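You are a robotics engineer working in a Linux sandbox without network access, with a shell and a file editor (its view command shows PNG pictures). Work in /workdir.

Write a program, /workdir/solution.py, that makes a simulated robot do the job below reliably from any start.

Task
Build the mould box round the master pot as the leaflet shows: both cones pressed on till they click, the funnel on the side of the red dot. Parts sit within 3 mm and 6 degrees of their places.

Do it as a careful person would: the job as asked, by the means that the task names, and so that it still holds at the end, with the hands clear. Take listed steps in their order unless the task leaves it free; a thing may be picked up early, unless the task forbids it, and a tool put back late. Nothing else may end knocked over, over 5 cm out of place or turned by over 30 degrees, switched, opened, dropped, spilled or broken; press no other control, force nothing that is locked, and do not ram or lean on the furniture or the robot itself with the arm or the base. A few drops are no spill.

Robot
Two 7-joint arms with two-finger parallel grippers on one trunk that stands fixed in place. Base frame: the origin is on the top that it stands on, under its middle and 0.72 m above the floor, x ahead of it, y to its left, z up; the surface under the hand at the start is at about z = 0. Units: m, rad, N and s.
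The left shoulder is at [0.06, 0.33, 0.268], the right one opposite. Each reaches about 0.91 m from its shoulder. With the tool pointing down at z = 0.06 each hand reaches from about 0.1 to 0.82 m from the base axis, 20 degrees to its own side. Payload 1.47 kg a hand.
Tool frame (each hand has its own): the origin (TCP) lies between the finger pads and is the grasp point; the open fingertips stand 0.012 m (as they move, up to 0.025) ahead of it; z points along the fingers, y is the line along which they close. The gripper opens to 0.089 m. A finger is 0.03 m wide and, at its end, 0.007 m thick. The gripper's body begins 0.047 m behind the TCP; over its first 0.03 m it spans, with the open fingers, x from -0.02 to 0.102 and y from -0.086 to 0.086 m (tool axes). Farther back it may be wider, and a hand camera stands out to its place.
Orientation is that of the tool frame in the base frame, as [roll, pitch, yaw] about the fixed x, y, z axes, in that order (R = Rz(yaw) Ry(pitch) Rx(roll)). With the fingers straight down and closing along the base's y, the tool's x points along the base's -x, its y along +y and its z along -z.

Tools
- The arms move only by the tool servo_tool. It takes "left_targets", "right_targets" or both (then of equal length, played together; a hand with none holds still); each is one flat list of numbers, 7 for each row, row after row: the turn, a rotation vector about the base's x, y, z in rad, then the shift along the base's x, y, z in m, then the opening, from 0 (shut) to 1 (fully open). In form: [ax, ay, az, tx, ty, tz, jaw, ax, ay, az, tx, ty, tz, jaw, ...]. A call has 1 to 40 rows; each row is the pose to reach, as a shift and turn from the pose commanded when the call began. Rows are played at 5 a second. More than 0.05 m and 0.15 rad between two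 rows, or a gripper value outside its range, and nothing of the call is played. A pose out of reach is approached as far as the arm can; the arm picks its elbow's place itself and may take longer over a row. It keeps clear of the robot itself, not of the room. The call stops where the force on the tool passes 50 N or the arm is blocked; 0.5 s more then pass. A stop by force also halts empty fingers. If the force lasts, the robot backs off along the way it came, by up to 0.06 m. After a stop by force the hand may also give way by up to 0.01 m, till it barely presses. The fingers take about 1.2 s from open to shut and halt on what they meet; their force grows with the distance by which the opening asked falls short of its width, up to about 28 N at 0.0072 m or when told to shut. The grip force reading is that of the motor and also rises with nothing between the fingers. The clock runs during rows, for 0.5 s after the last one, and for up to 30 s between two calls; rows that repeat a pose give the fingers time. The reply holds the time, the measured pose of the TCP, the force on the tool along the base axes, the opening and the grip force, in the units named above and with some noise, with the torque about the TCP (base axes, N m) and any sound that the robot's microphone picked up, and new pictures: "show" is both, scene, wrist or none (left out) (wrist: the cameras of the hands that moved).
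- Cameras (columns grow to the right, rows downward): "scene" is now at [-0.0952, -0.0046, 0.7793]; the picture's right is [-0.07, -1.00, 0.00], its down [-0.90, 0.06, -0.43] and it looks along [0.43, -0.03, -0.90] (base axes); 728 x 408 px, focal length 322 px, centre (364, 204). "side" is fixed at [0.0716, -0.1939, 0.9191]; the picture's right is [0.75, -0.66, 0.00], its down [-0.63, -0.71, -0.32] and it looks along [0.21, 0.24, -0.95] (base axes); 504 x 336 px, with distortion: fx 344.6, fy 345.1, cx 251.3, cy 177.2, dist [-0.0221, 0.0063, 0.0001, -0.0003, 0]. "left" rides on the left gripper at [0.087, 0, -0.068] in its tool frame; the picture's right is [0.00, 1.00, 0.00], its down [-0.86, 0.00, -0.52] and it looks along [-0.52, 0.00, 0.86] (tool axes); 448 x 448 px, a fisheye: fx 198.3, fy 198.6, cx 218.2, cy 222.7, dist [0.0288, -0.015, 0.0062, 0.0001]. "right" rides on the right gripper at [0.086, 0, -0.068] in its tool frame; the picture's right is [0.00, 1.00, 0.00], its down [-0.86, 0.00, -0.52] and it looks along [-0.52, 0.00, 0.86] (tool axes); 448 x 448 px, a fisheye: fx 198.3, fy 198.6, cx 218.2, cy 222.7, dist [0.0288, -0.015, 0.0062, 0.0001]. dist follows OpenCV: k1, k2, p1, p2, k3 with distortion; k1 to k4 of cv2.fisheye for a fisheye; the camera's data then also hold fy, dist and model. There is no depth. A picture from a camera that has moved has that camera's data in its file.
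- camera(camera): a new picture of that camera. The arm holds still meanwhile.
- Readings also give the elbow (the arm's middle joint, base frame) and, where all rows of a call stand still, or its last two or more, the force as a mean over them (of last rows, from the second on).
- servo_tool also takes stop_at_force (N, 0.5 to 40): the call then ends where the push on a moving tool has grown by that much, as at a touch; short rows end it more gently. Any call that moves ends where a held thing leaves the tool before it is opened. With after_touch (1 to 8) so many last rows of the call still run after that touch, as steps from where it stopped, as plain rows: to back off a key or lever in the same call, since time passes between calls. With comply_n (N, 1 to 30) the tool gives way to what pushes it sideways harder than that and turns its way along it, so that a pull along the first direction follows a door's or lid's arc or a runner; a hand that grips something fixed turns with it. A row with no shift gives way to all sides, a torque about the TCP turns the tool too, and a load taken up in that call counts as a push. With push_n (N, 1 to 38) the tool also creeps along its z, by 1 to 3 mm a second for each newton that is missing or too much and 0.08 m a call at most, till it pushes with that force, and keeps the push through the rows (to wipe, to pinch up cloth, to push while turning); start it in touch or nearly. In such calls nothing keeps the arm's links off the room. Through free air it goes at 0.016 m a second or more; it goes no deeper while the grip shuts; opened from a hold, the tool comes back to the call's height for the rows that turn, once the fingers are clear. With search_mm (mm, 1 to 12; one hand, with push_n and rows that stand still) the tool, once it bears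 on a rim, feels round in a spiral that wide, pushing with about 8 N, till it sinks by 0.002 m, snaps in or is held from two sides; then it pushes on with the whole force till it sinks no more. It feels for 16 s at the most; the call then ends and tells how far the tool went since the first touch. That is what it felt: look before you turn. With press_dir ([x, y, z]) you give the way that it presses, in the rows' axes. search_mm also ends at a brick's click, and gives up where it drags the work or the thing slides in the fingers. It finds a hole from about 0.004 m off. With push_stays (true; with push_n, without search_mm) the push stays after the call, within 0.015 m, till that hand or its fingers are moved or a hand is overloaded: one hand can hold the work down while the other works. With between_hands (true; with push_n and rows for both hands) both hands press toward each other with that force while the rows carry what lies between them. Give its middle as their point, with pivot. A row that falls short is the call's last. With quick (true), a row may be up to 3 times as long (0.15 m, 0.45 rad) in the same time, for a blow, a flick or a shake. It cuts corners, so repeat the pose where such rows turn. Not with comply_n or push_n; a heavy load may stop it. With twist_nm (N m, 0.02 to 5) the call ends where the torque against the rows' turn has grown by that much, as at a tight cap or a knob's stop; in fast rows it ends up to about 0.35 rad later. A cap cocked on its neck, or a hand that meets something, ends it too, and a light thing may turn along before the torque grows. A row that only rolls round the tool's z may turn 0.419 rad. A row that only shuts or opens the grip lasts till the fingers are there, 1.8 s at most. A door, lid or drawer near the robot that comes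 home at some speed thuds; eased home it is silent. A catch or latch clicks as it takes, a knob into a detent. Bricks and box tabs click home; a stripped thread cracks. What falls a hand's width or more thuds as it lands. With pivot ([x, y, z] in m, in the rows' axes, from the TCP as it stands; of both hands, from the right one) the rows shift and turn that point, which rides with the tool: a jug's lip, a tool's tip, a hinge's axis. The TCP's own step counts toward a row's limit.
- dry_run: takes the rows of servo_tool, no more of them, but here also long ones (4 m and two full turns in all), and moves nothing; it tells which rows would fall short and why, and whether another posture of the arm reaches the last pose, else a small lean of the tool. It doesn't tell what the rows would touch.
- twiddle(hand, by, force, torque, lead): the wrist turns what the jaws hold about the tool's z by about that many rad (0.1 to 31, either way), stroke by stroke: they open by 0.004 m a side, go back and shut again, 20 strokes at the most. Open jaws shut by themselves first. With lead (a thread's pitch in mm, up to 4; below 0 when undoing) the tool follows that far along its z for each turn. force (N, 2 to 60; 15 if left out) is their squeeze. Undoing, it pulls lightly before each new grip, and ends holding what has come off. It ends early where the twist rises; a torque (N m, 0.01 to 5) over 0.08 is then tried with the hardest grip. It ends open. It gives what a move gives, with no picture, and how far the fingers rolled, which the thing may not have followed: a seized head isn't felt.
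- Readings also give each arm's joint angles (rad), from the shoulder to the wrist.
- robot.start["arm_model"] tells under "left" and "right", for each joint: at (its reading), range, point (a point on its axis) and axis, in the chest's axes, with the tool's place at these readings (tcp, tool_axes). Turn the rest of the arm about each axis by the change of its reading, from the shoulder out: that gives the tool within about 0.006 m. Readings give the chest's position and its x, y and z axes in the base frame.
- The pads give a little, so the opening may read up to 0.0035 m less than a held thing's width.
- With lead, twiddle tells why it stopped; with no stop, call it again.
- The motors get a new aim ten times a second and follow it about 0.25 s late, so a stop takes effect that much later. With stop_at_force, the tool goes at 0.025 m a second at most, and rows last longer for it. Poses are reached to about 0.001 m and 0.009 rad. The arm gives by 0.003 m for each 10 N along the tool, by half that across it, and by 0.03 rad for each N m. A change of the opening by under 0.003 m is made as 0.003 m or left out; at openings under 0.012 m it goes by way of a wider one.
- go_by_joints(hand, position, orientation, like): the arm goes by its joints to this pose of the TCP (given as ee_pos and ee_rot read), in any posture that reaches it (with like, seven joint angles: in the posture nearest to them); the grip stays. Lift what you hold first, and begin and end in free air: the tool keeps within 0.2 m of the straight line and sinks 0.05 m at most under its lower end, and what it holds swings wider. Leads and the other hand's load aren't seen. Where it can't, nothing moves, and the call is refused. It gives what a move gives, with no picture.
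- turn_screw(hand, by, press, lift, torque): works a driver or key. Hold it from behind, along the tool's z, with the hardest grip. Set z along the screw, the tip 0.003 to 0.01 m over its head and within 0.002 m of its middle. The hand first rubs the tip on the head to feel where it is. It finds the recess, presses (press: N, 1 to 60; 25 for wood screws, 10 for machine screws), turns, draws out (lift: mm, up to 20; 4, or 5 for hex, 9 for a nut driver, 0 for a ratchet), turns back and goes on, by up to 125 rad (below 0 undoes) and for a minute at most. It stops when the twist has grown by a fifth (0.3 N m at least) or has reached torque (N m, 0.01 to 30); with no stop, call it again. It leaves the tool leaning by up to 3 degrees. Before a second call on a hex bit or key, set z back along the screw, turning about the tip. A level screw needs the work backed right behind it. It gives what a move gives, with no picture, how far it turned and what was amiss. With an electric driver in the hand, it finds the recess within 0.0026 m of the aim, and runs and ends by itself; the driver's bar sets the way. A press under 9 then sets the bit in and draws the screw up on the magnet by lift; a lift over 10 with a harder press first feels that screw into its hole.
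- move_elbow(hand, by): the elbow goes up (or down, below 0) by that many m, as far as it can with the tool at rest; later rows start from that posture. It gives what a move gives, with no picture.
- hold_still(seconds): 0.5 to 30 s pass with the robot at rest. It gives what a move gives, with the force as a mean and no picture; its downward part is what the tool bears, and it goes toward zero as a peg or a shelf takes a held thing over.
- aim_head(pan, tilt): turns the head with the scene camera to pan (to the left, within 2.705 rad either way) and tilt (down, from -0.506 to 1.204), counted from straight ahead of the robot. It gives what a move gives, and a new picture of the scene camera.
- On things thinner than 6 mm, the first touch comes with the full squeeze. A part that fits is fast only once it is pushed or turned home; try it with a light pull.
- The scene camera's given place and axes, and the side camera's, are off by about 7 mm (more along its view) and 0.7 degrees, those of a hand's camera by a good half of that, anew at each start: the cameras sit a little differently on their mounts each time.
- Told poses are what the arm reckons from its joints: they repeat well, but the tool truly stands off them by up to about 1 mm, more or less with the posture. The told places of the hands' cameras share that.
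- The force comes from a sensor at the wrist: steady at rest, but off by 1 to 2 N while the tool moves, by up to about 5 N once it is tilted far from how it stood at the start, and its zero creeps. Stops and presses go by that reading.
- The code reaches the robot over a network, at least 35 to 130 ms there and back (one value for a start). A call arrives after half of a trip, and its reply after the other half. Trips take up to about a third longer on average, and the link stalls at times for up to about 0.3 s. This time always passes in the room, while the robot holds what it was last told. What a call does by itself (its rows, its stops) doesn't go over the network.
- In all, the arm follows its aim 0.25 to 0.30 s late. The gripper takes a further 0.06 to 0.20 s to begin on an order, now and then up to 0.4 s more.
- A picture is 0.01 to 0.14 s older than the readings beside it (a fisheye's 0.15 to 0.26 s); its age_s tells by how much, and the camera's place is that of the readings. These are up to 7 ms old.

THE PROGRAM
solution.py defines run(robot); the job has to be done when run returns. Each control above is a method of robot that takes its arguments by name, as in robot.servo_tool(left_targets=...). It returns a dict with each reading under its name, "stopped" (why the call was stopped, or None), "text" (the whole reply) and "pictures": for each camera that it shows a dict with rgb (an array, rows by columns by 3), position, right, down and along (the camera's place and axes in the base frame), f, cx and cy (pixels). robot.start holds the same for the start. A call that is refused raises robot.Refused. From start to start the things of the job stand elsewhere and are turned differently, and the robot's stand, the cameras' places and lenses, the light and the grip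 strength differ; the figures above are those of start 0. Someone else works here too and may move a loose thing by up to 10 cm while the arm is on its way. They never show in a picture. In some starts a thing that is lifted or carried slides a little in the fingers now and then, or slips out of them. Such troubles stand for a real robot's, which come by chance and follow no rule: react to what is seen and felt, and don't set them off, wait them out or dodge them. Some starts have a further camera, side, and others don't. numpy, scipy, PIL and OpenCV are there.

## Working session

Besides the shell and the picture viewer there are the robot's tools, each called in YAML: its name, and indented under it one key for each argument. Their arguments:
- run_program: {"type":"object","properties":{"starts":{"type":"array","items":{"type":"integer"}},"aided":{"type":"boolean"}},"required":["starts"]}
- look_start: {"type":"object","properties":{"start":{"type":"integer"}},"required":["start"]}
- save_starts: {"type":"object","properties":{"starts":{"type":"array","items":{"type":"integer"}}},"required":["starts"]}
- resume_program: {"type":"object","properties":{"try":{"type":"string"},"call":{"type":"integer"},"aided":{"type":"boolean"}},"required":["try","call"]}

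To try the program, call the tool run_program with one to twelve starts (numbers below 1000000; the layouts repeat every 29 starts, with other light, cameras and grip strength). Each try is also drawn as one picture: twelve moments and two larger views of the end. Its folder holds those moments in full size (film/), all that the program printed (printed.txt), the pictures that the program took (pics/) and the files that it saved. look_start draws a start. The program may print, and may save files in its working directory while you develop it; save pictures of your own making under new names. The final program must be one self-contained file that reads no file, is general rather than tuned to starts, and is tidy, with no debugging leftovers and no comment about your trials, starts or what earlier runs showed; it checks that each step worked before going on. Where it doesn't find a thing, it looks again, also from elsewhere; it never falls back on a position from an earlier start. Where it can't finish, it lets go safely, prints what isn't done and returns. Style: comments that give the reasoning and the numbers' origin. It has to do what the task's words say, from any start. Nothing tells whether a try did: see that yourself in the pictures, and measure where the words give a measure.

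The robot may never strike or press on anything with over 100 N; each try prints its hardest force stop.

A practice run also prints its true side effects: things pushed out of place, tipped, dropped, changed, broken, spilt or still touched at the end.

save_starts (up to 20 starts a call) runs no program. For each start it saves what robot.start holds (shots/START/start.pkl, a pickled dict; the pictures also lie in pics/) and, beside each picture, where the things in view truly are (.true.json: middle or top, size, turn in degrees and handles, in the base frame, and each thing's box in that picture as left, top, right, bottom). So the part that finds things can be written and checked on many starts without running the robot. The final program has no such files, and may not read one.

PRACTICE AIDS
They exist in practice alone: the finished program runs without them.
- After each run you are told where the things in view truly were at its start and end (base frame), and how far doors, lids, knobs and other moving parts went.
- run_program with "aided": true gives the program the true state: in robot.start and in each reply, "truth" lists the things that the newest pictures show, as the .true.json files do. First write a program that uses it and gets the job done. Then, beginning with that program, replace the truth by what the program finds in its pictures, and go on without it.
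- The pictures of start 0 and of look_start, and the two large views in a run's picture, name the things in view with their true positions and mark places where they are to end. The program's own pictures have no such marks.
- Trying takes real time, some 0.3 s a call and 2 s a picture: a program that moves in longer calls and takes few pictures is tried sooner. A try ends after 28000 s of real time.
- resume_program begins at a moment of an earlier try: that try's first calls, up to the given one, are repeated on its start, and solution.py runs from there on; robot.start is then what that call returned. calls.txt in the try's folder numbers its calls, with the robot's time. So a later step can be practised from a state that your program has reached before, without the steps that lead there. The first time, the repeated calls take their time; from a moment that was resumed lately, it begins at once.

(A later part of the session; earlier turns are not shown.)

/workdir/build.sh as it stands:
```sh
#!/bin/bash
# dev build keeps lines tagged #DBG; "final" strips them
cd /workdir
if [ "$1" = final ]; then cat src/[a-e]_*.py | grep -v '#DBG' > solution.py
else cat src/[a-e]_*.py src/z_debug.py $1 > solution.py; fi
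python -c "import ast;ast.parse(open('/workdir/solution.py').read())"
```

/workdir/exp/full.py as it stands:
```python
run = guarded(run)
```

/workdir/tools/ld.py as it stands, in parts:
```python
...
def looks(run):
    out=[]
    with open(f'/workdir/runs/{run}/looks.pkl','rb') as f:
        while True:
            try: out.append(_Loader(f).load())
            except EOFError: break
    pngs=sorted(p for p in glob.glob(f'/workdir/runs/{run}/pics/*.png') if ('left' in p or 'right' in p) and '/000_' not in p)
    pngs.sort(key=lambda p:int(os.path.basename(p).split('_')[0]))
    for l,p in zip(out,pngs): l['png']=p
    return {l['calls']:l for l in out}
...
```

run_program:
  starts: [1000,1001,1002,1003,1004,1005,1006,1007,1008,1009,1010,1011]

```text
start 1000: the program ran to its end; ended at 673 s after 508 calls; force stops 0; side effects: none; picture: runs/066_start1000/film.png
truly, at the start (base frame, m): master pot middle [0.125, 0.012, 0.024], turned 33.0 degrees; long wall middle [0.257, 0.115, 0.046], turned -90.0 degrees; short wall middle [0.367, 0.115, 0.046], turned -90.0 degrees; long wall middle [0.312, 0.115, 0.046], turned -90.0 degrees; short wall middle [0.422, 0.115, 0.046], turned -90.0 degrees; pouring bridge middle [0.06, -0.196, 0.012], turned -149.0 degrees; weight pin middle [0.291, -0.277, 0.01], turned -19.0 degrees; small funnel middle [0.441, -0.119, 0.021], turned 154.0 degrees; register cone middle [0.342, -0.286, 0.007], turned 132.0 degrees; register cone middle [0.336, -0.401, 0.007], turned 58.0 degrees; mould box leaflet middle [0.613, -0.122, 0.128], turned -92.0 degrees
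truly, at the end (base frame, m): master pot middle [0.337, -0.101, 0.04], turned -14.0 degrees; long wall middle [0.293, -0.099, 0.046], turned -90.0 degrees; short wall middle [0.337, -0.153, 0.046], turned -180.0 degrees; long wall middle [0.381, -0.099, 0.046], turned -90.0 degrees; short wall middle [0.337, -0.047, 0.046], turned -180.0 degrees; pouring bridge middle [0.338, -0.099, 0.084], turned -90.0 degrees; weight pin middle [0.338, -0.099, 0.094], turned 8.0 degrees; small funnel middle [0.338, -0.136, 0.104], turned 101.0 degrees; register cone middle [0.364, -0.136, 0.026], turned -62.0 degrees; register cone middle [0.31, -0.064, 0.026], turned -37.0 degrees
The mould box is built.

start 1001: the program ran to its end; ended at 838 s after 605 calls; force stops 0; side effects: none; picture: runs/066_start1001/film.png
truly, at the start (base frame, m): master pot middle [0.097, 0.183, 0.024], turned 33.0 degrees; long wall middle [0.207, 0.315, 0.046], turned -90.0 degrees; short wall middle [0.317, 0.315, 0.046], turned -90.0 degrees; long wall middle [0.262, 0.315, 0.046], turned -90.0 degrees; short wall middle [0.372, 0.315, 0.046], turned -90.0 degrees; pouring bridge middle [0.376, -0.129, 0.012], turned 71.0 degrees; weight pin middle [0.145, 0.039, 0.01], turned 0.0 degrees; small funnel middle [0.079, -0.142, 0.021], turned 68.0 degrees; register cone middle [0.178, 0.143, 0.007], turned -57.0 degrees; register cone middle [0.095, 0.078, 0.007], turned 133.0 degrees; mould box leaflet middle [0.531, 0.156, 0.128], turned -87.0 degrees
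truly, at the end (base frame, m): master pot middle [0.287, 0.1, 0.04], turned 3.0 degrees; long wall middle [0.243, 0.1, 0.046], turned -90.0 degrees; short wall middle [0.287, 0.047, 0.046], turned -180.0 degrees; long wall middle [0.331, 0.1, 0.046], turned -90.0 degrees; short wall middle [0.287, 0.153, 0.046], turned 0.0 degrees; pouring bridge middle [0.288, 0.1, 0.084], turned -90.0 degrees; weight pin middle [0.288, 0.1, 0.094], turned 27.0 degrees; small funnel middle [0.287, 0.064, 0.104], turned 91.0 degrees; register cone middle [0.314, 0.064, 0.026], turned -66.0 degrees; register cone middle [0.26, 0.136, 0.026], turned -65.0 degrees; spiral plate middle [0.246, -0.798, 0.013], turned -100.0 degrees
The mould box is built.

start 1002: the program ran to its end; ended at 612 s after 452 calls; force stops 0; side effects: none; picture: runs/066_start1002/film.png
truly, at the start (base frame, m): master pot middle [0.211, -0.132, 0.024], turned 115.0 degrees; long wall middle [0.207, 0.265, 0.046], turned -90.0 degrees; short wall middle [0.317, 0.265, 0.046], turned -90.0 degrees; long wall middle [0.262, 0.265, 0.046], turned -90.0 degrees; short wall middle [0.372, 0.265, 0.046], turned -90.0 degrees; pouring bridge middle [0.398, -0.181, 0.012], turned -132.0 degrees; weight pin middle [0.043, -0.155, 0.01], turned -75.0 degrees; small funnel middle [0.147, -0.053, 0.021], turned -22.0 degrees; register cone middle [0.171, 0.125, 0.007], turned -155.0 degrees; register cone middle [0.199, 0.083, 0.007], turned 110.0 degrees; mould box leaflet middle [0.548, 0.141, 0.128], turned -82.0 degrees
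truly, at the end (base frame, m): master pot middle [0.287, 0.051, 0.04], turned 117.0 degrees; long wall middle [0.243, 0.05, 0.046], turned -90.0 degrees; short wall middle [0.287, -0.003, 0.046], turned -180.0 degrees; long wall middle [0.331, 0.05, 0.046], turned -90.0 degrees; short wall middle [0.287, 0.103, 0.046], turned 0.0 degrees; pouring bridge middle [0.287, 0.05, 0.084], turned -90.0 degrees; weight pin middle [0.287, 0.051, 0.094], turned -13.0 degrees; small funnel middle [0.287, 0.014, 0.104], turned 8.0 degrees; register cone middle [0.26, 0.086, 0.026], turned -41.0 degrees; register cone middle [0.314, 0.014, 0.026], turned -3.0 degrees; spiral plate middle [0.246, -0.848, 0.013], turned -100.0 degrees
The mould box is built.

start 1003: the program ran to its end; ended at 636 s after 476 calls; force stops 0; side effects: none; picture: runs/066_start1003/film.png
truly, at the start (base frame, m): master pot middle [0.184, 0.224, 0.024], turned 101.0 degrees; long wall middle [0.257, 0.365, 0.046], turned -90.0 degrees; short wall middle [0.367, 0.365, 0.046], turned -90.0 degrees; long wall middle [0.312, 0.365, 0.046], turned -90.0 degrees; short wall middle [0.422, 0.365, 0.046], turned -90.0 degrees; pouring bridge middle [0.226, -0.202, 0.012], turned 111.0 degrees; weight pin middle [0.162, 0.014, 0.01], turned -37.0 degrees; small funnel middle [0.24, 0.029, 0.021], turned -44.0 degrees; register cone middle [0.228, 0.153, 0.007], turned -177.0 degrees; register cone middle [0.203, 0.113, 0.007], turned -49.0 degrees; mould box leaflet middle [0.566, 0.137, 0.128], turned -95.0 degrees
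truly, at the end (base frame, m): master pot middle [0.337, 0.15, 0.04], turned 87.0 degrees; long wall middle [0.293, 0.15, 0.046], turned -90.0 degrees; short wall middle [0.337, 0.097, 0.046], turned 0.0 degrees; long wall middle [0.381, 0.15, 0.046], turned -90.0 degrees; short wall middle [0.337, 0.203, 0.046], turned -180.0 degrees; pouring bridge middle [0.337, 0.149, 0.084], turned -90.0 degrees; weight pin middle [0.338, 0.149, 0.094], turned -21.0 degrees; small funnel middle [0.337, 0.114, 0.104], turned -14.0 degrees; register cone middle [0.364, 0.114, 0.026], turned -71.0 degrees; register cone middle [0.31, 0.186, 0.026], turned -56.0 degrees
The mould box is built.

start 1004: the program ran to its end; ended at 1117 s after 807 calls; force stops 0; side effects: none; picture: runs/066_start1004/film.png
truly, at the start (base frame, m): master pot middle [0.177, -0.315, 0.024], turned -86.0 degrees; long wall middle [0.157, 0.265, 0.046], turned -90.0 degrees; short wall middle [0.267, 0.265, 0.046], turned -90.0 degrees; long wall middle [0.212, 0.265, 0.046], turned -90.0 degrees; short wall middle [0.322, 0.265, 0.046], turned -90.0 degrees; pouring bridge middle [0.315, -0.211, 0.012], turned -122.0 degrees; weight pin middle [0.344, 0.06, 0.01], turned 57.0 degrees; small funnel middle [0.072, 0.081, 0.021], turned -9.0 degrees; register cone middle [0.094, 0.213, 0.007], turned 165.0 degrees; register cone middle [0.094, 0.013, 0.007], turned -163.0 degrees; mould box leaflet middle [0.531, 0.079, 0.128], turned -88.0 degrees
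truly, at the end (base frame, m): master pot middle [0.237, 0.05, 0.04], turned 54.0 degrees; long wall middle [0.193, 0.05, 0.046], turned -90.0 degrees; short wall middle [0.237, -0.003, 0.046], turned -180.0 degrees; long wall middle [0.281, 0.051, 0.046], turned -90.0 degrees; short wall middle [0.237, 0.103, 0.046], turned -180.0 degrees; pouring bridge middle [0.237, 0.051, 0.084], turned -90.0 degrees; weight pin middle [0.237, 0.051, 0.094], turned 135.0 degrees; small funnel middle [0.238, 0.015, 0.104], turned 14.0 degrees; register cone middle [0.21, 0.086, 0.026], turned -31.0 degrees; spiral plate middle [0.196, -0.848, 0.013], turned -100.0 degrees; votive lid middle [0.24, 0.87, 0.015], turned -70.0 degrees; votive candle middle [0.24, 0.97, 0.027], turned 90.0 degrees
truly, parts that move: right window handle turns from 0 (shut) to 90 (open) degrees: 0 at the start, 0 to 0 on the way, 0 at the end
The mould box is built.

start 1005: the program ran to its end; ended at 613 s after 457 calls; force stops 0; side effects: none; picture: runs/066_start1005/film.png
truly, at the start (base frame, m): master pot middle [0.097, 0.071, 0.024], turned -16.0 degrees; long wall middle [0.207, 0.315, 0.046], turned -90.0 degrees; short wall middle [0.317, 0.315, 0.046], turned -90.0 degrees; long wall middle [0.262, 0.315, 0.046], turned -90.0 degrees; short wall middle [0.372, 0.315, 0.046], turned -90.0 degrees; pouring bridge middle [0.393, -0.016, 0.012], turned 48.0 degrees; weight pin middle [0.105, -0.107, 0.01], turned 59.0 degrees; small funnel middle [0.137, 0.167, 0.021], turned -18.0 degrees; register cone middle [0.381, -0.136, 0.007], turned -36.0 degrees; register cone middle [0.283, -0.226, 0.007], turned -149.0 degrees; mould box leaflet middle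 [0.568, 0.13, 0.128], turned -91.0 degrees
truly, at the end (base frame, m): master pot middle [0.287, 0.1, 0.04], turned -50.0 degrees; long wall middle [0.243, 0.1, 0.046], turned -90.0 degrees; short wall middle [0.287, 0.047, 0.046], turned -180.0 degrees; long wall middle [0.331, 0.1, 0.046], turned 90.0 degrees; short wall middle [0.287, 0.153, 0.046], turned 0.0 degrees; pouring bridge middle [0.287, 0.099, 0.084], turned -90.0 degrees; weight pin middle [0.288, 0.099, 0.094], turned 171.0 degrees; small funnel middle [0.287, 0.063, 0.104], turned -28.0 degrees; register cone middle [0.314, 0.064, 0.026], turned -47.0 degrees; register cone middle [0.26, 0.136, 0.026], turned -152.0 degrees; spiral plate middle [0.246, -0.798, 0.013], turned -100.0 degrees
The mould box is built.

start 1006: the program ran to its end; ended at 653 s after 482 calls; force stops 0; side effects: none; picture: runs/066_start1006/film.png
truly, at the start (base frame, m): master pot middle [0.095, 0.035, 0.024], turned -18.0 degrees; long wall middle [0.157, 0.265, 0.046], turned -90.0 degrees; short wall middle [0.267, 0.265, 0.046], turned -90.0 degrees; long wall middle [0.212, 0.265, 0.046], turned -90.0 degrees; short wall middle [0.322, 0.265, 0.046], turned -90.0 degrees; pouring bridge middle [0.375, -0.217, 0.012], turned -175.0 degrees; weight pin middle [0.272, -0.097, 0.01], turned 44.0 degrees; small funnel middle [0.117, -0.115, 0.021], turned 82.0 degrees; register cone middle [0.389, 0.028, 0.007], turned -55.0 degrees; register cone middle [0.103, -0.029, 0.007], turned -94.0 degrees; mould box leaflet middle [0.521, 0.079, 0.128], turned -90.0 degrees
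truly, at the end (base frame, m): master pot middle [0.238, 0.05, 0.04], turned -50.0 degrees; long wall middle [0.193, 0.05, 0.046], turned -90.0 degrees; short wall middle [0.237, -0.003, 0.046], turned 180.0 degrees; long wall middle [0.281, 0.05, 0.046], turned -90.0 degrees; short wall middle [0.237, 0.103, 0.046], turned 180.0 degrees; pouring bridge middle [0.236, 0.05, 0.084], turned -90.0 degrees; weight pin middle [0.236, 0.051, 0.094], turned -35.0 degrees; small funnel middle [0.236, 0.014, 0.104], turned 35.0 degrees; register cone middle [0.21, 0.086, 0.026], turned -107.0 degrees; register cone middle [0.264, 0.014, 0.026], turned -156.0 degrees; spiral plate middle [0.196, -0.848, 0.013], turned -100.0 degrees; votive lid middle [0.24, 0.87, 0.015], turned -70.0 degrees; votive candle middle [0.24, 0.97, 0.027], turned 90.0 degrees
The mould box is built.

start 1007: the program ran to its end; ended at 1454 s after 1054 calls; force stops 0; side effects: none; picture: runs/066_start1007/film.png
truly, at the start (base frame, m): master pot middle [0.428, 0.037, 0.024], turned -35.0 degrees; long wall middle [0.207, 0.215, 0.046], turned -90.0 degrees; short wall middle [0.317, 0.215, 0.046], turned -90.0 degrees; long wall middle [0.262, 0.215, 0.046], turned -90.0 degrees; short wall middle [0.372, 0.215, 0.046], turned -90.0 degrees; pouring bridge middle [0.168, -0.322, 0.012], turned -90.0 degrees; weight pin middle [0.115, 0.032, 0.01], turned -46.0 degrees; small funnel middle [0.177, -0.167, 0.021], turned 4.0 degrees; register cone middle [0.153, 0.18, 0.007], turned 146.0 degrees; register cone middle [0.446, -0.047, 0.007], turned 152.0 degrees; mould box leaflet middle [0.58, 0.009, 0.128], turned -90.0 degrees; votive lid middle [0.29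, 0.82, 0.015], turned -70.0 degrees
truly, at the end (base frame, m): master pot middle [0.287, -0.001, 0.04], turned -27.0 degrees; long wall middle [0.243, 0.0, 0.046], turned -90.0 degrees; short wall middle [0.287, -0.053, 0.046], turned 180.0 degrees; long wall middle [0.331, 0.0, 0.046], turned -90.0 degrees; short wall middle [0.287, 0.053, 0.046], turned 180.0 degrees; pouring bridge middle [0.287, -0.001, 0.084], turned -91.0 degrees; weight pin middle [0.288, 0.0, 0.094], turned 125.0 degrees; small funnel middle [0.287, -0.037, 0.104], turned 19.0 degrees; register cone middle [0.26, 0.036, 0.026], turned -61.0 degrees; register cone middle [0.314, -0.036, 0.026], turned 25.0 degrees; spiral plate middle [0.246, -0.898, 0.013], turned -100.0 degrees
The mould box is built.

start 1008: the program ran to its end; ended at 608 s after 450 calls; force stops 0; side effects: none; picture: runs/066_start1008/film.png
truly, at the start (base frame, m): master pot middle [0.264, -0.125, 0.024], turned -95.0 degrees; long wall middle [0.257, 0.215, 0.046], turned -90.0 degrees; short wall middle [0.367, 0.215, 0.046], turned -90.0 degrees; long wall middle [0.312, 0.215, 0.046], turned -90.0 degrees; short wall middle [0.422, 0.215, 0.046], turned -90.0 degrees; pouring bridge middle [0.081, -0.156, 0.012], turned 133.0 degrees; weight pin middle [0.473, -0.153, 0.01], turned -95.0 degrees; small funnel middle [0.158, 0.059, 0.021], turned -62.0 degrees; register cone middle [0.425, -0.34, 0.007], turned -165.0 degrees; register cone middle [0.377, -0.165, 0.007], turned -156.0 degrees; mould box leaflet middle [0.597, 0.106, 0.128], turned -94.0 degrees; sliding pin middle [0.327, -0.515, 0.016], turned -83.0 degrees; votive mould middle [0.417, -0.54, 0.025],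 turned 90.0 degrees; sliding pin middle [0.267, -0.515, 0.016], turned -91.0 degrees; sliding pin middle [0.327, -0.57, 0.016], turned -87.0 degrees
truly, at the end (base frame, m): master pot middle [0.337, 0.0, 0.04], turned -86.0 degrees; long wall middle [0.293, 0.0, 0.046], turned -90.0 degrees; short wall middle [0.337, -0.053, 0.046], turned -180.0 degrees; long wall middle [0.381, 0.0, 0.046], turned -90.0 degrees; short wall middle [0.337, 0.053, 0.046], turned -180.0 degrees; pouring bridge middle [0.337, 0.0, 0.084], turned -90.0 degrees; weight pin middle [0.337, 0.0, 0.094], turned -23.0 degrees; small funnel middle [0.337, -0.036, 0.104], turned -36.0 degrees; register cone middle [0.31, 0.036, 0.026], turned 156.0 degrees; register cone middle [0.364, -0.036, 0.026], turned 137.0 degrees
The mould box is built.

start 1009: the program ran to its end; ended at 944 s after 667 calls; force stops 0; side effects: none; picture: runs/066_start1009/film.png
truly, at the start (base frame, m): master pot middle [0.011, 0.108, 0.024], turned -166.0 degrees; long wall middle [0.157, 0.315, 0.046], turned -90.0 degrees; short wall middle [0.267, 0.315, 0.046], turned -90.0 degrees; long wall middle [0.212, 0.315, 0.046], turned -90.0 degrees; short wall middle [0.322, 0.315, 0.046], turned -90.0 degrees; pouring bridge middle [0.403, -0.134, 0.012], turned 50.0 degrees; weight pin middle [0.234, -0.046, 0.01], turned -55.0 degrees; small funnel middle [0.343, -0.244, 0.021], turned 148.0 degrees; register cone middle [0.332, -0.03, 0.007], turned 59.0 degrees; register cone middle [0.083, 0.224, 0.007], turned -74.0 degrees; mould box leaflet middle [0.477, 0.177, 0.128], turned -91.0 degrees
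truly, at the end (base frame, m): master pot middle [0.237, 0.101, 0.04], turned -148.0 degrees; long wall middle [0.193, 0.1, 0.046], turned -90.0 degrees; short wall middle [0.237, 0.047, 0.046], turned -180.0 degrees; long wall middle [0.281, 0.1, 0.046], turned -90.0 degrees; short wall middle [0.237, 0.153, 0.046], turned 0.0 degrees; pouring bridge middle [0.237, 0.101, 0.084], turned -90.0 degrees; weight pin middle [0.237, 0.101, 0.094], turned -30.0 degrees; small funnel middle [0.237, 0.064, 0.104], turned 151.0 degrees; register cone middle [0.264, 0.064, 0.026], turned -60.0 degrees; register cone middle [0.21, 0.136, 0.026], turned -167.0 degrees; spiral plate middle [0.196, -0.798, 0.013], turned -100.0 degrees; votive lid middle [0.24, 0.92, 0.015], turned -70.0 degrees
The mould box is built.

start 1010: the program ran to its end; ended at 580 s after 438 calls; force stops 0; side effects: none; picture: runs/066_start1010/film.png
truly, at the start (base frame, m): master pot middle [0.208, -0.237, 0.024], turned 85.0 degrees; long wall middle [0.257, 0.215, 0.046], turned -90.0 degrees; short wall middle [0.367, 0.215, 0.046], turned -90.0 degrees; long wall middle [0.312, 0.215, 0.046], turned -90.0 degrees; short wall middle [0.422, 0.215, 0.046], turned -90.0 degrees; pouring bridge middle [0.298, -0.324, 0.012], turned 169.0 degrees; weight pin middle [0.178, 0.103, 0.01], turned -145.0 degrees; small funnel middle [0.432, -0.1, 0.014], turned -161.0 degrees; register cone middle [0.348, -0.219, 0.007], turned 165.0 degrees; register cone middle [0.215, 0.017, 0.007], turned 54.0 degrees; mould box leaflet middle [0.608, -0.007, 0.128], turned -89.0 degrees; sliding pin middle [0.327, -0.515, 0.016], turned -83.0 degrees
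truly, at the end (base frame, m): master pot middle [0.338, 0.001, 0.04], turned 115.0 degrees; long wall middle [0.293, 0.001, 0.046], turned -90.0 degrees; short wall middle [0.337, -0.053, 0.046], turned -180.0 degrees; long wall middle [0.381, 0.001, 0.046], turned -90.0 degrees; short wall middle [0.337, 0.053, 0.046], turned 0.0 degrees; pouring bridge middle [0.338, 0.0, 0.084], turned -90.0 degrees; weight pin middle [0.338, 0.0, 0.094], turned -159.0 degrees; small funnel middle [0.338, -0.036, 0.104], turned -45.0 degrees; register cone middle [0.31, 0.036, 0.026], turned 136.0 degrees; register cone middle [0.364, -0.036, 0.026], turned 136.0 degrees
The mould box is built.

start 1011: the program ran to its end; ended at 795 s after 589 calls; force stops 0; side effects: none; picture: runs/066_start1011/film.png
truly, at the start (base frame, m): master pot middle [0.468, 0.1, 0.024], turned 139.0 degrees; long wall middle [0.257, 0.265, 0.046], turned -90.0 degrees; short wall middle [0.367, 0.265, 0.046], turned -90.0 degrees; long wall middle [0.312, 0.265, 0.046], turned -90.0 degrees; short wall middle [0.422, 0.265, 0.046], turned -90.0 degrees; pouring bridge middle [0.434, -0.129, 0.012], turned 73.0 degrees; weight pin middle [0.265, -0.288, 0.01], turned -60.0 degrees; small funnel middle [0.333, -0.187, 0.021], turned 75.0 degrees; register cone middle [0.15, -0.169, 0.007], turned 97.0 degrees; register cone middle [0.463, 0.003, 0.007], turned 168.0 degrees; mould box leaflet middle [0.625, 0.068, 0.128], turned -91.0 degrees
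truly, at the end (base frame, m): master pot middle [0.337, 0.049, 0.04], turned 117.0 degrees; long wall middle [0.293, 0.05, 0.046], turned -90.0 degrees; short wall middle [0.337, -0.003, 0.046], turned -180.0 degrees; long wall middle [0.381, 0.05, 0.046], turned -90.0 degrees; short wall middle [0.337, 0.103, 0.046], turned 0.0 degrees; pouring bridge middle [0.337, 0.05, 0.084], turned -90.0 degrees; weight pin middle [0.337, 0.051, 0.094], turned -37.0 degrees; small funnel middle [0.337, 0.014, 0.104], turned 105.0 degrees; register cone middle [0.31, 0.086, 0.026], turned 149.0 degrees; register cone middle [0.364, 0.014, 0.026], turned -42.0 degrees
The mould box is built.
```

View /workdir/runs/066_start1004/film.png

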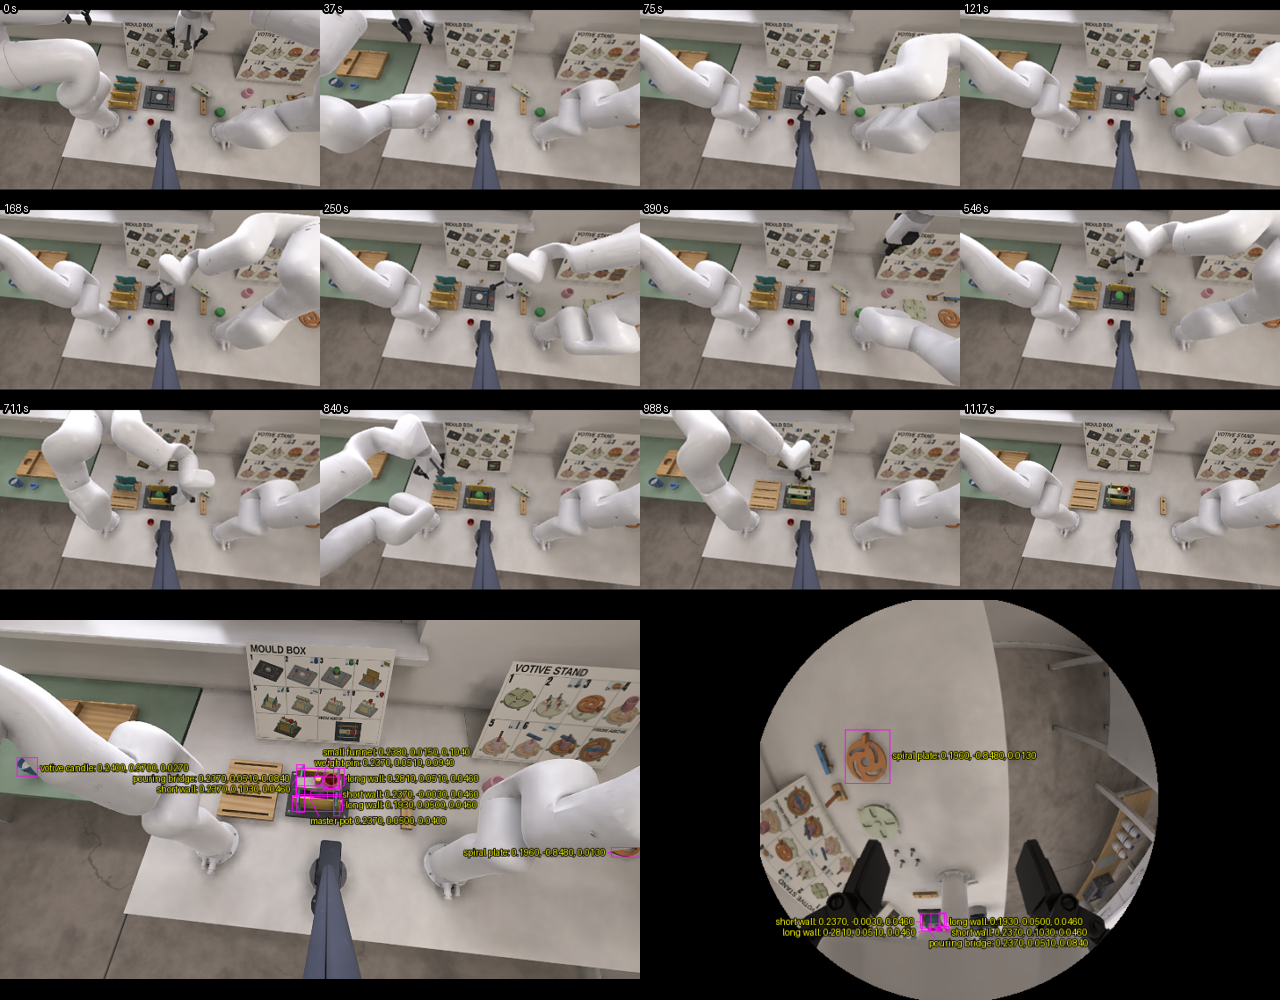

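View /workdir/runs/066_start1007/film.png

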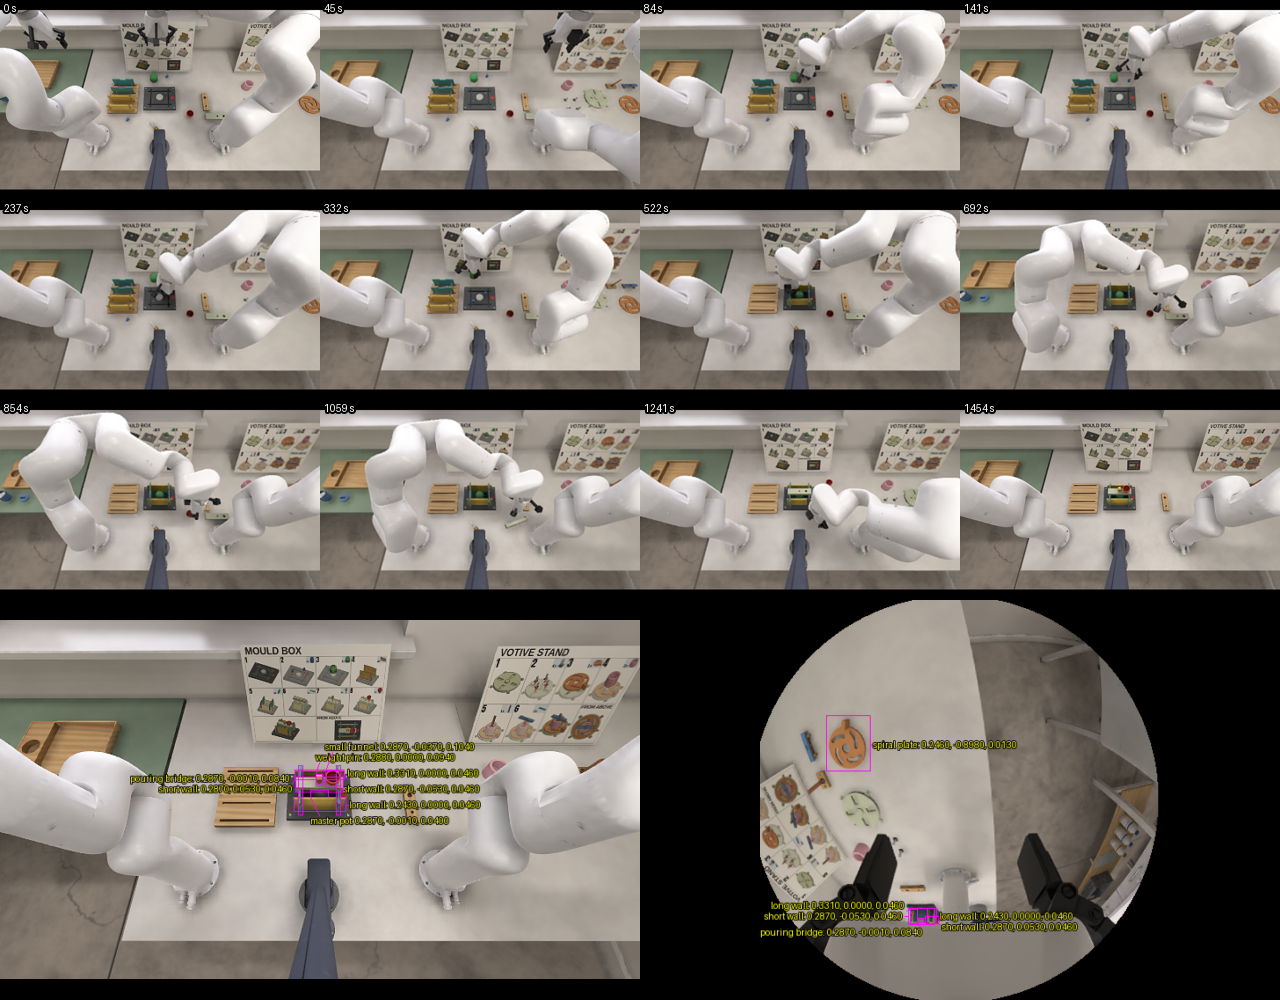

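```bash
cd /workdir; cp solution.py final_v1.py; ls runs/066_start1004; ls runs/066_start1004/pics | grep png | tail -8; ls runs/066_start1004/pics | grep -c png; ls runs/066_start1007/pics | grep -c png; tail -3 runs/066_start1004/calls.txt
```

```text
calls.txt
film
film.png
pics
printed.txt
solution.py
815_right.png
820_right.png
832_right.png
835_right.png
845_right.png
849_right.png
853_right.png
859_right.png
107
116
805 1111.7 s servo_tool
806 1113.6 s servo_tool
807 1116.9 s go_by_joints
```

```bash
cd /workdir && ls runs/066_start1004/pics | grep png | tail -36 | tr '\n' ' '; python - <<'E'
import cv2,glob,numpy as np
fs=sorted(glob.glob('/workdir/runs/066_start1004/pics/*.png'),key=lambda f:int(f.split('/')[-1].split('_')[0]))[-24:]
ims=[]
for f in fs:
    im=cv2.imread(f)[70:370,75:375].copy(); im=cv2.resize(im,(260,260),interpolation=cv2.INTER_AREA); cv2.putText(im,f.split('/')[-1][:-4],(3,14),0,0.5,(0,0,255),1); ims.append(im)
cv2.imwrite('/workdir/view/a.png',np.vstack([np.hstack(ims[i:i+6]) for i in range(0,24,6)]))
E
```

```text
620_left.png 630_left.png 634_left.png 640_left.png 651_left.png 656_left.png 660_left.png 664_left.png 669_left.png 674_left.png 686_left.png 689_left.png 698_left.png 707_left.png 711_left.png 716_left.png 728_left.png 731_left.png 741_left.png 745_left.png 750_left.png 762_left.png 765_left.png 774_left.png 779_left.png 792_left.png 795_left.png 805_left.png 815_right.png 820_right.png 832_right.png 835_right.png 845_right.png 849_right.png 853_right.png 859_right.png 
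```

View /workdir/view/a.png

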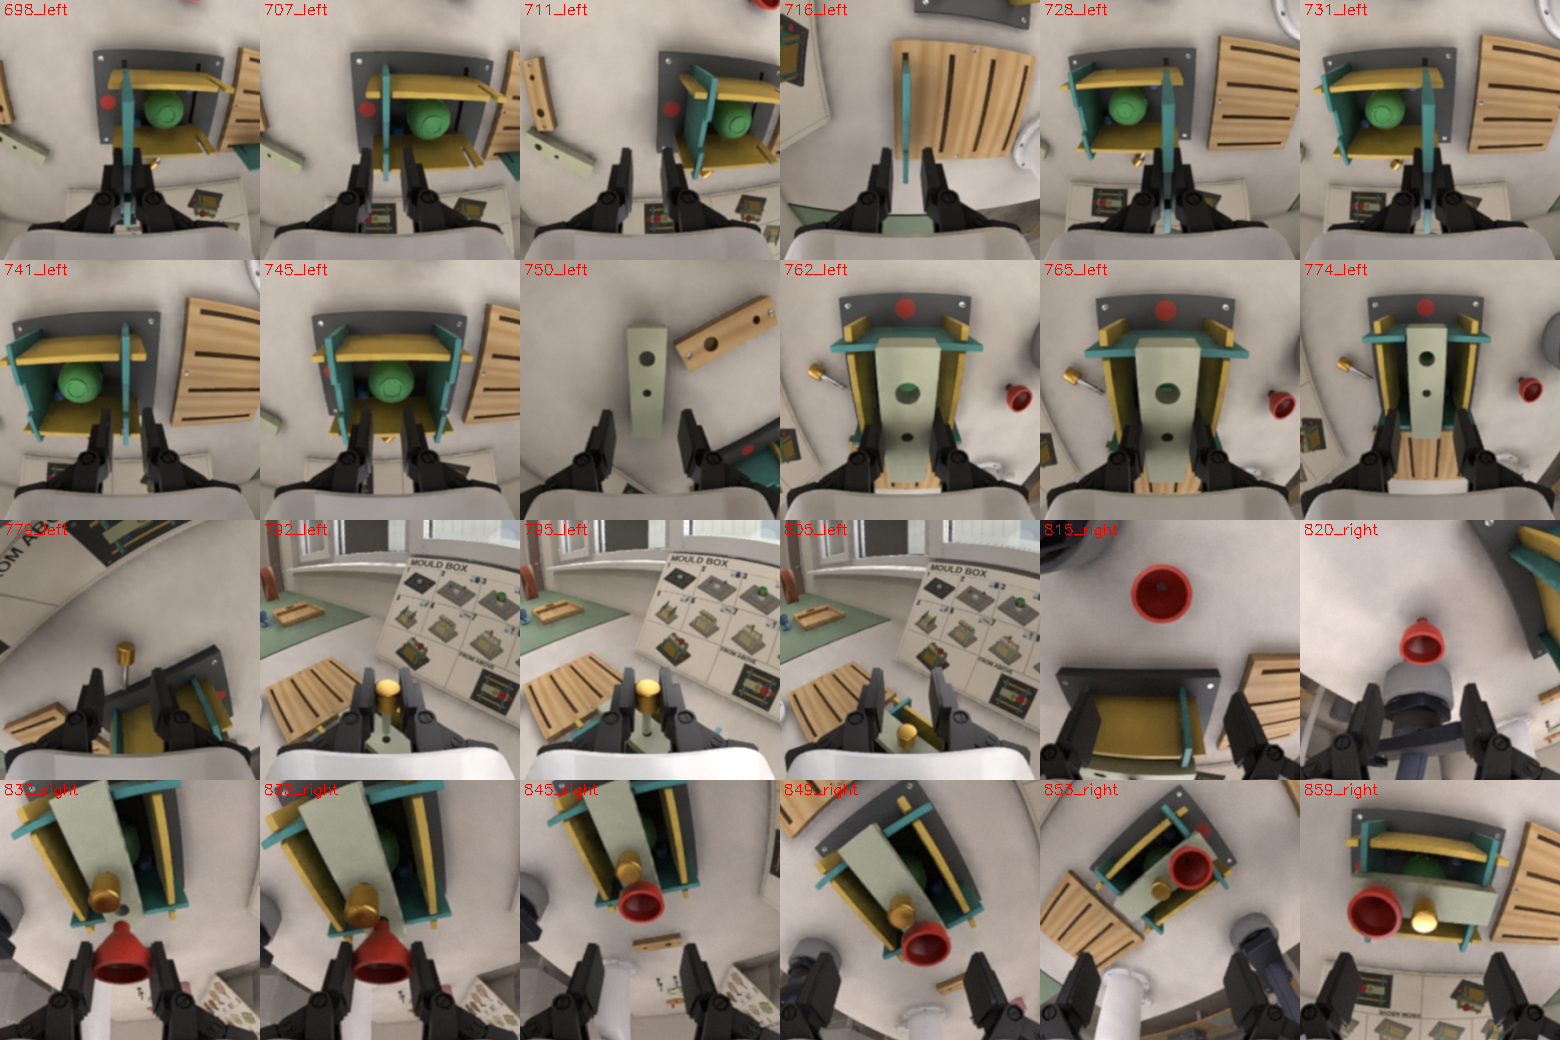

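```bash
cd /workdir && cat > tools/sheet.py <<'E'
import cv2,glob,sys,numpy as np
run,a,b=sys.argv[1],int(sys.argv[2]),int(sys.argv[3]); size=int(sys.argv[4]) if len(sys.argv)>4 else 200
fs=sorted(glob.glob(f'/workdir/runs/{run}/pics/*.png'),key=lambda f:int(f.split('/')[-1].split('_')[0]))[a:b]
ims=[]
for f in fs:
    im=cv2.imread(f)
    if im.shape[0]==448: im=im[40:380,54:394]
    im=cv2.resize(im,(size,size),interpolation=cv2.INTER_AREA); cv2.putText(im,f.split('/')[-1][:-4],(3,14),0,0.5,(0,0,255),1); ims.append(im)
n=1600//size
while len(ims)%n: ims.append(ims[0]*0)
cv2.imwrite('/workdir/view/a.png',np.vstack([np.hstack(ims[i:i+n]) for i in range(0,len(ims),n)]))
E
python tools/sheet.py 066_start1007 66 114
```

```text
(no output)
```

View /workdir/view/a.png

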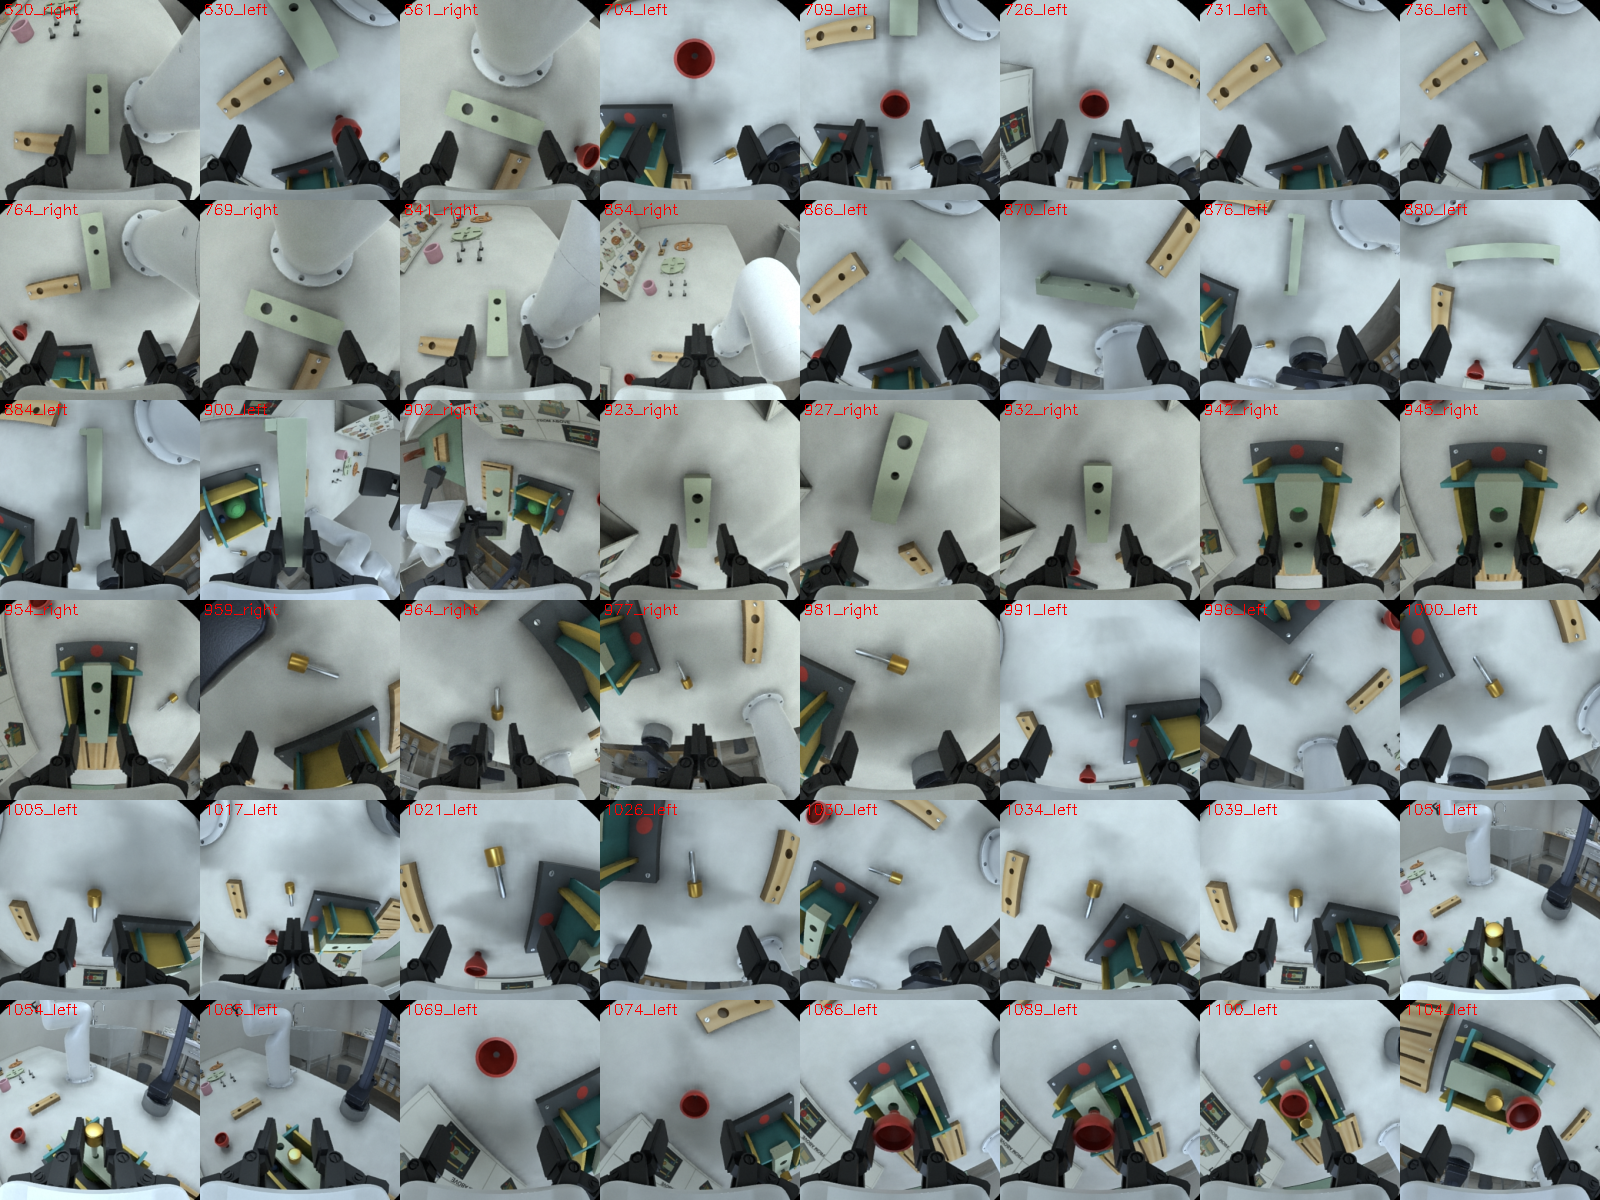

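```bash
cd /workdir && ./build.sh exp/full.py
```

```text
(no output)
```

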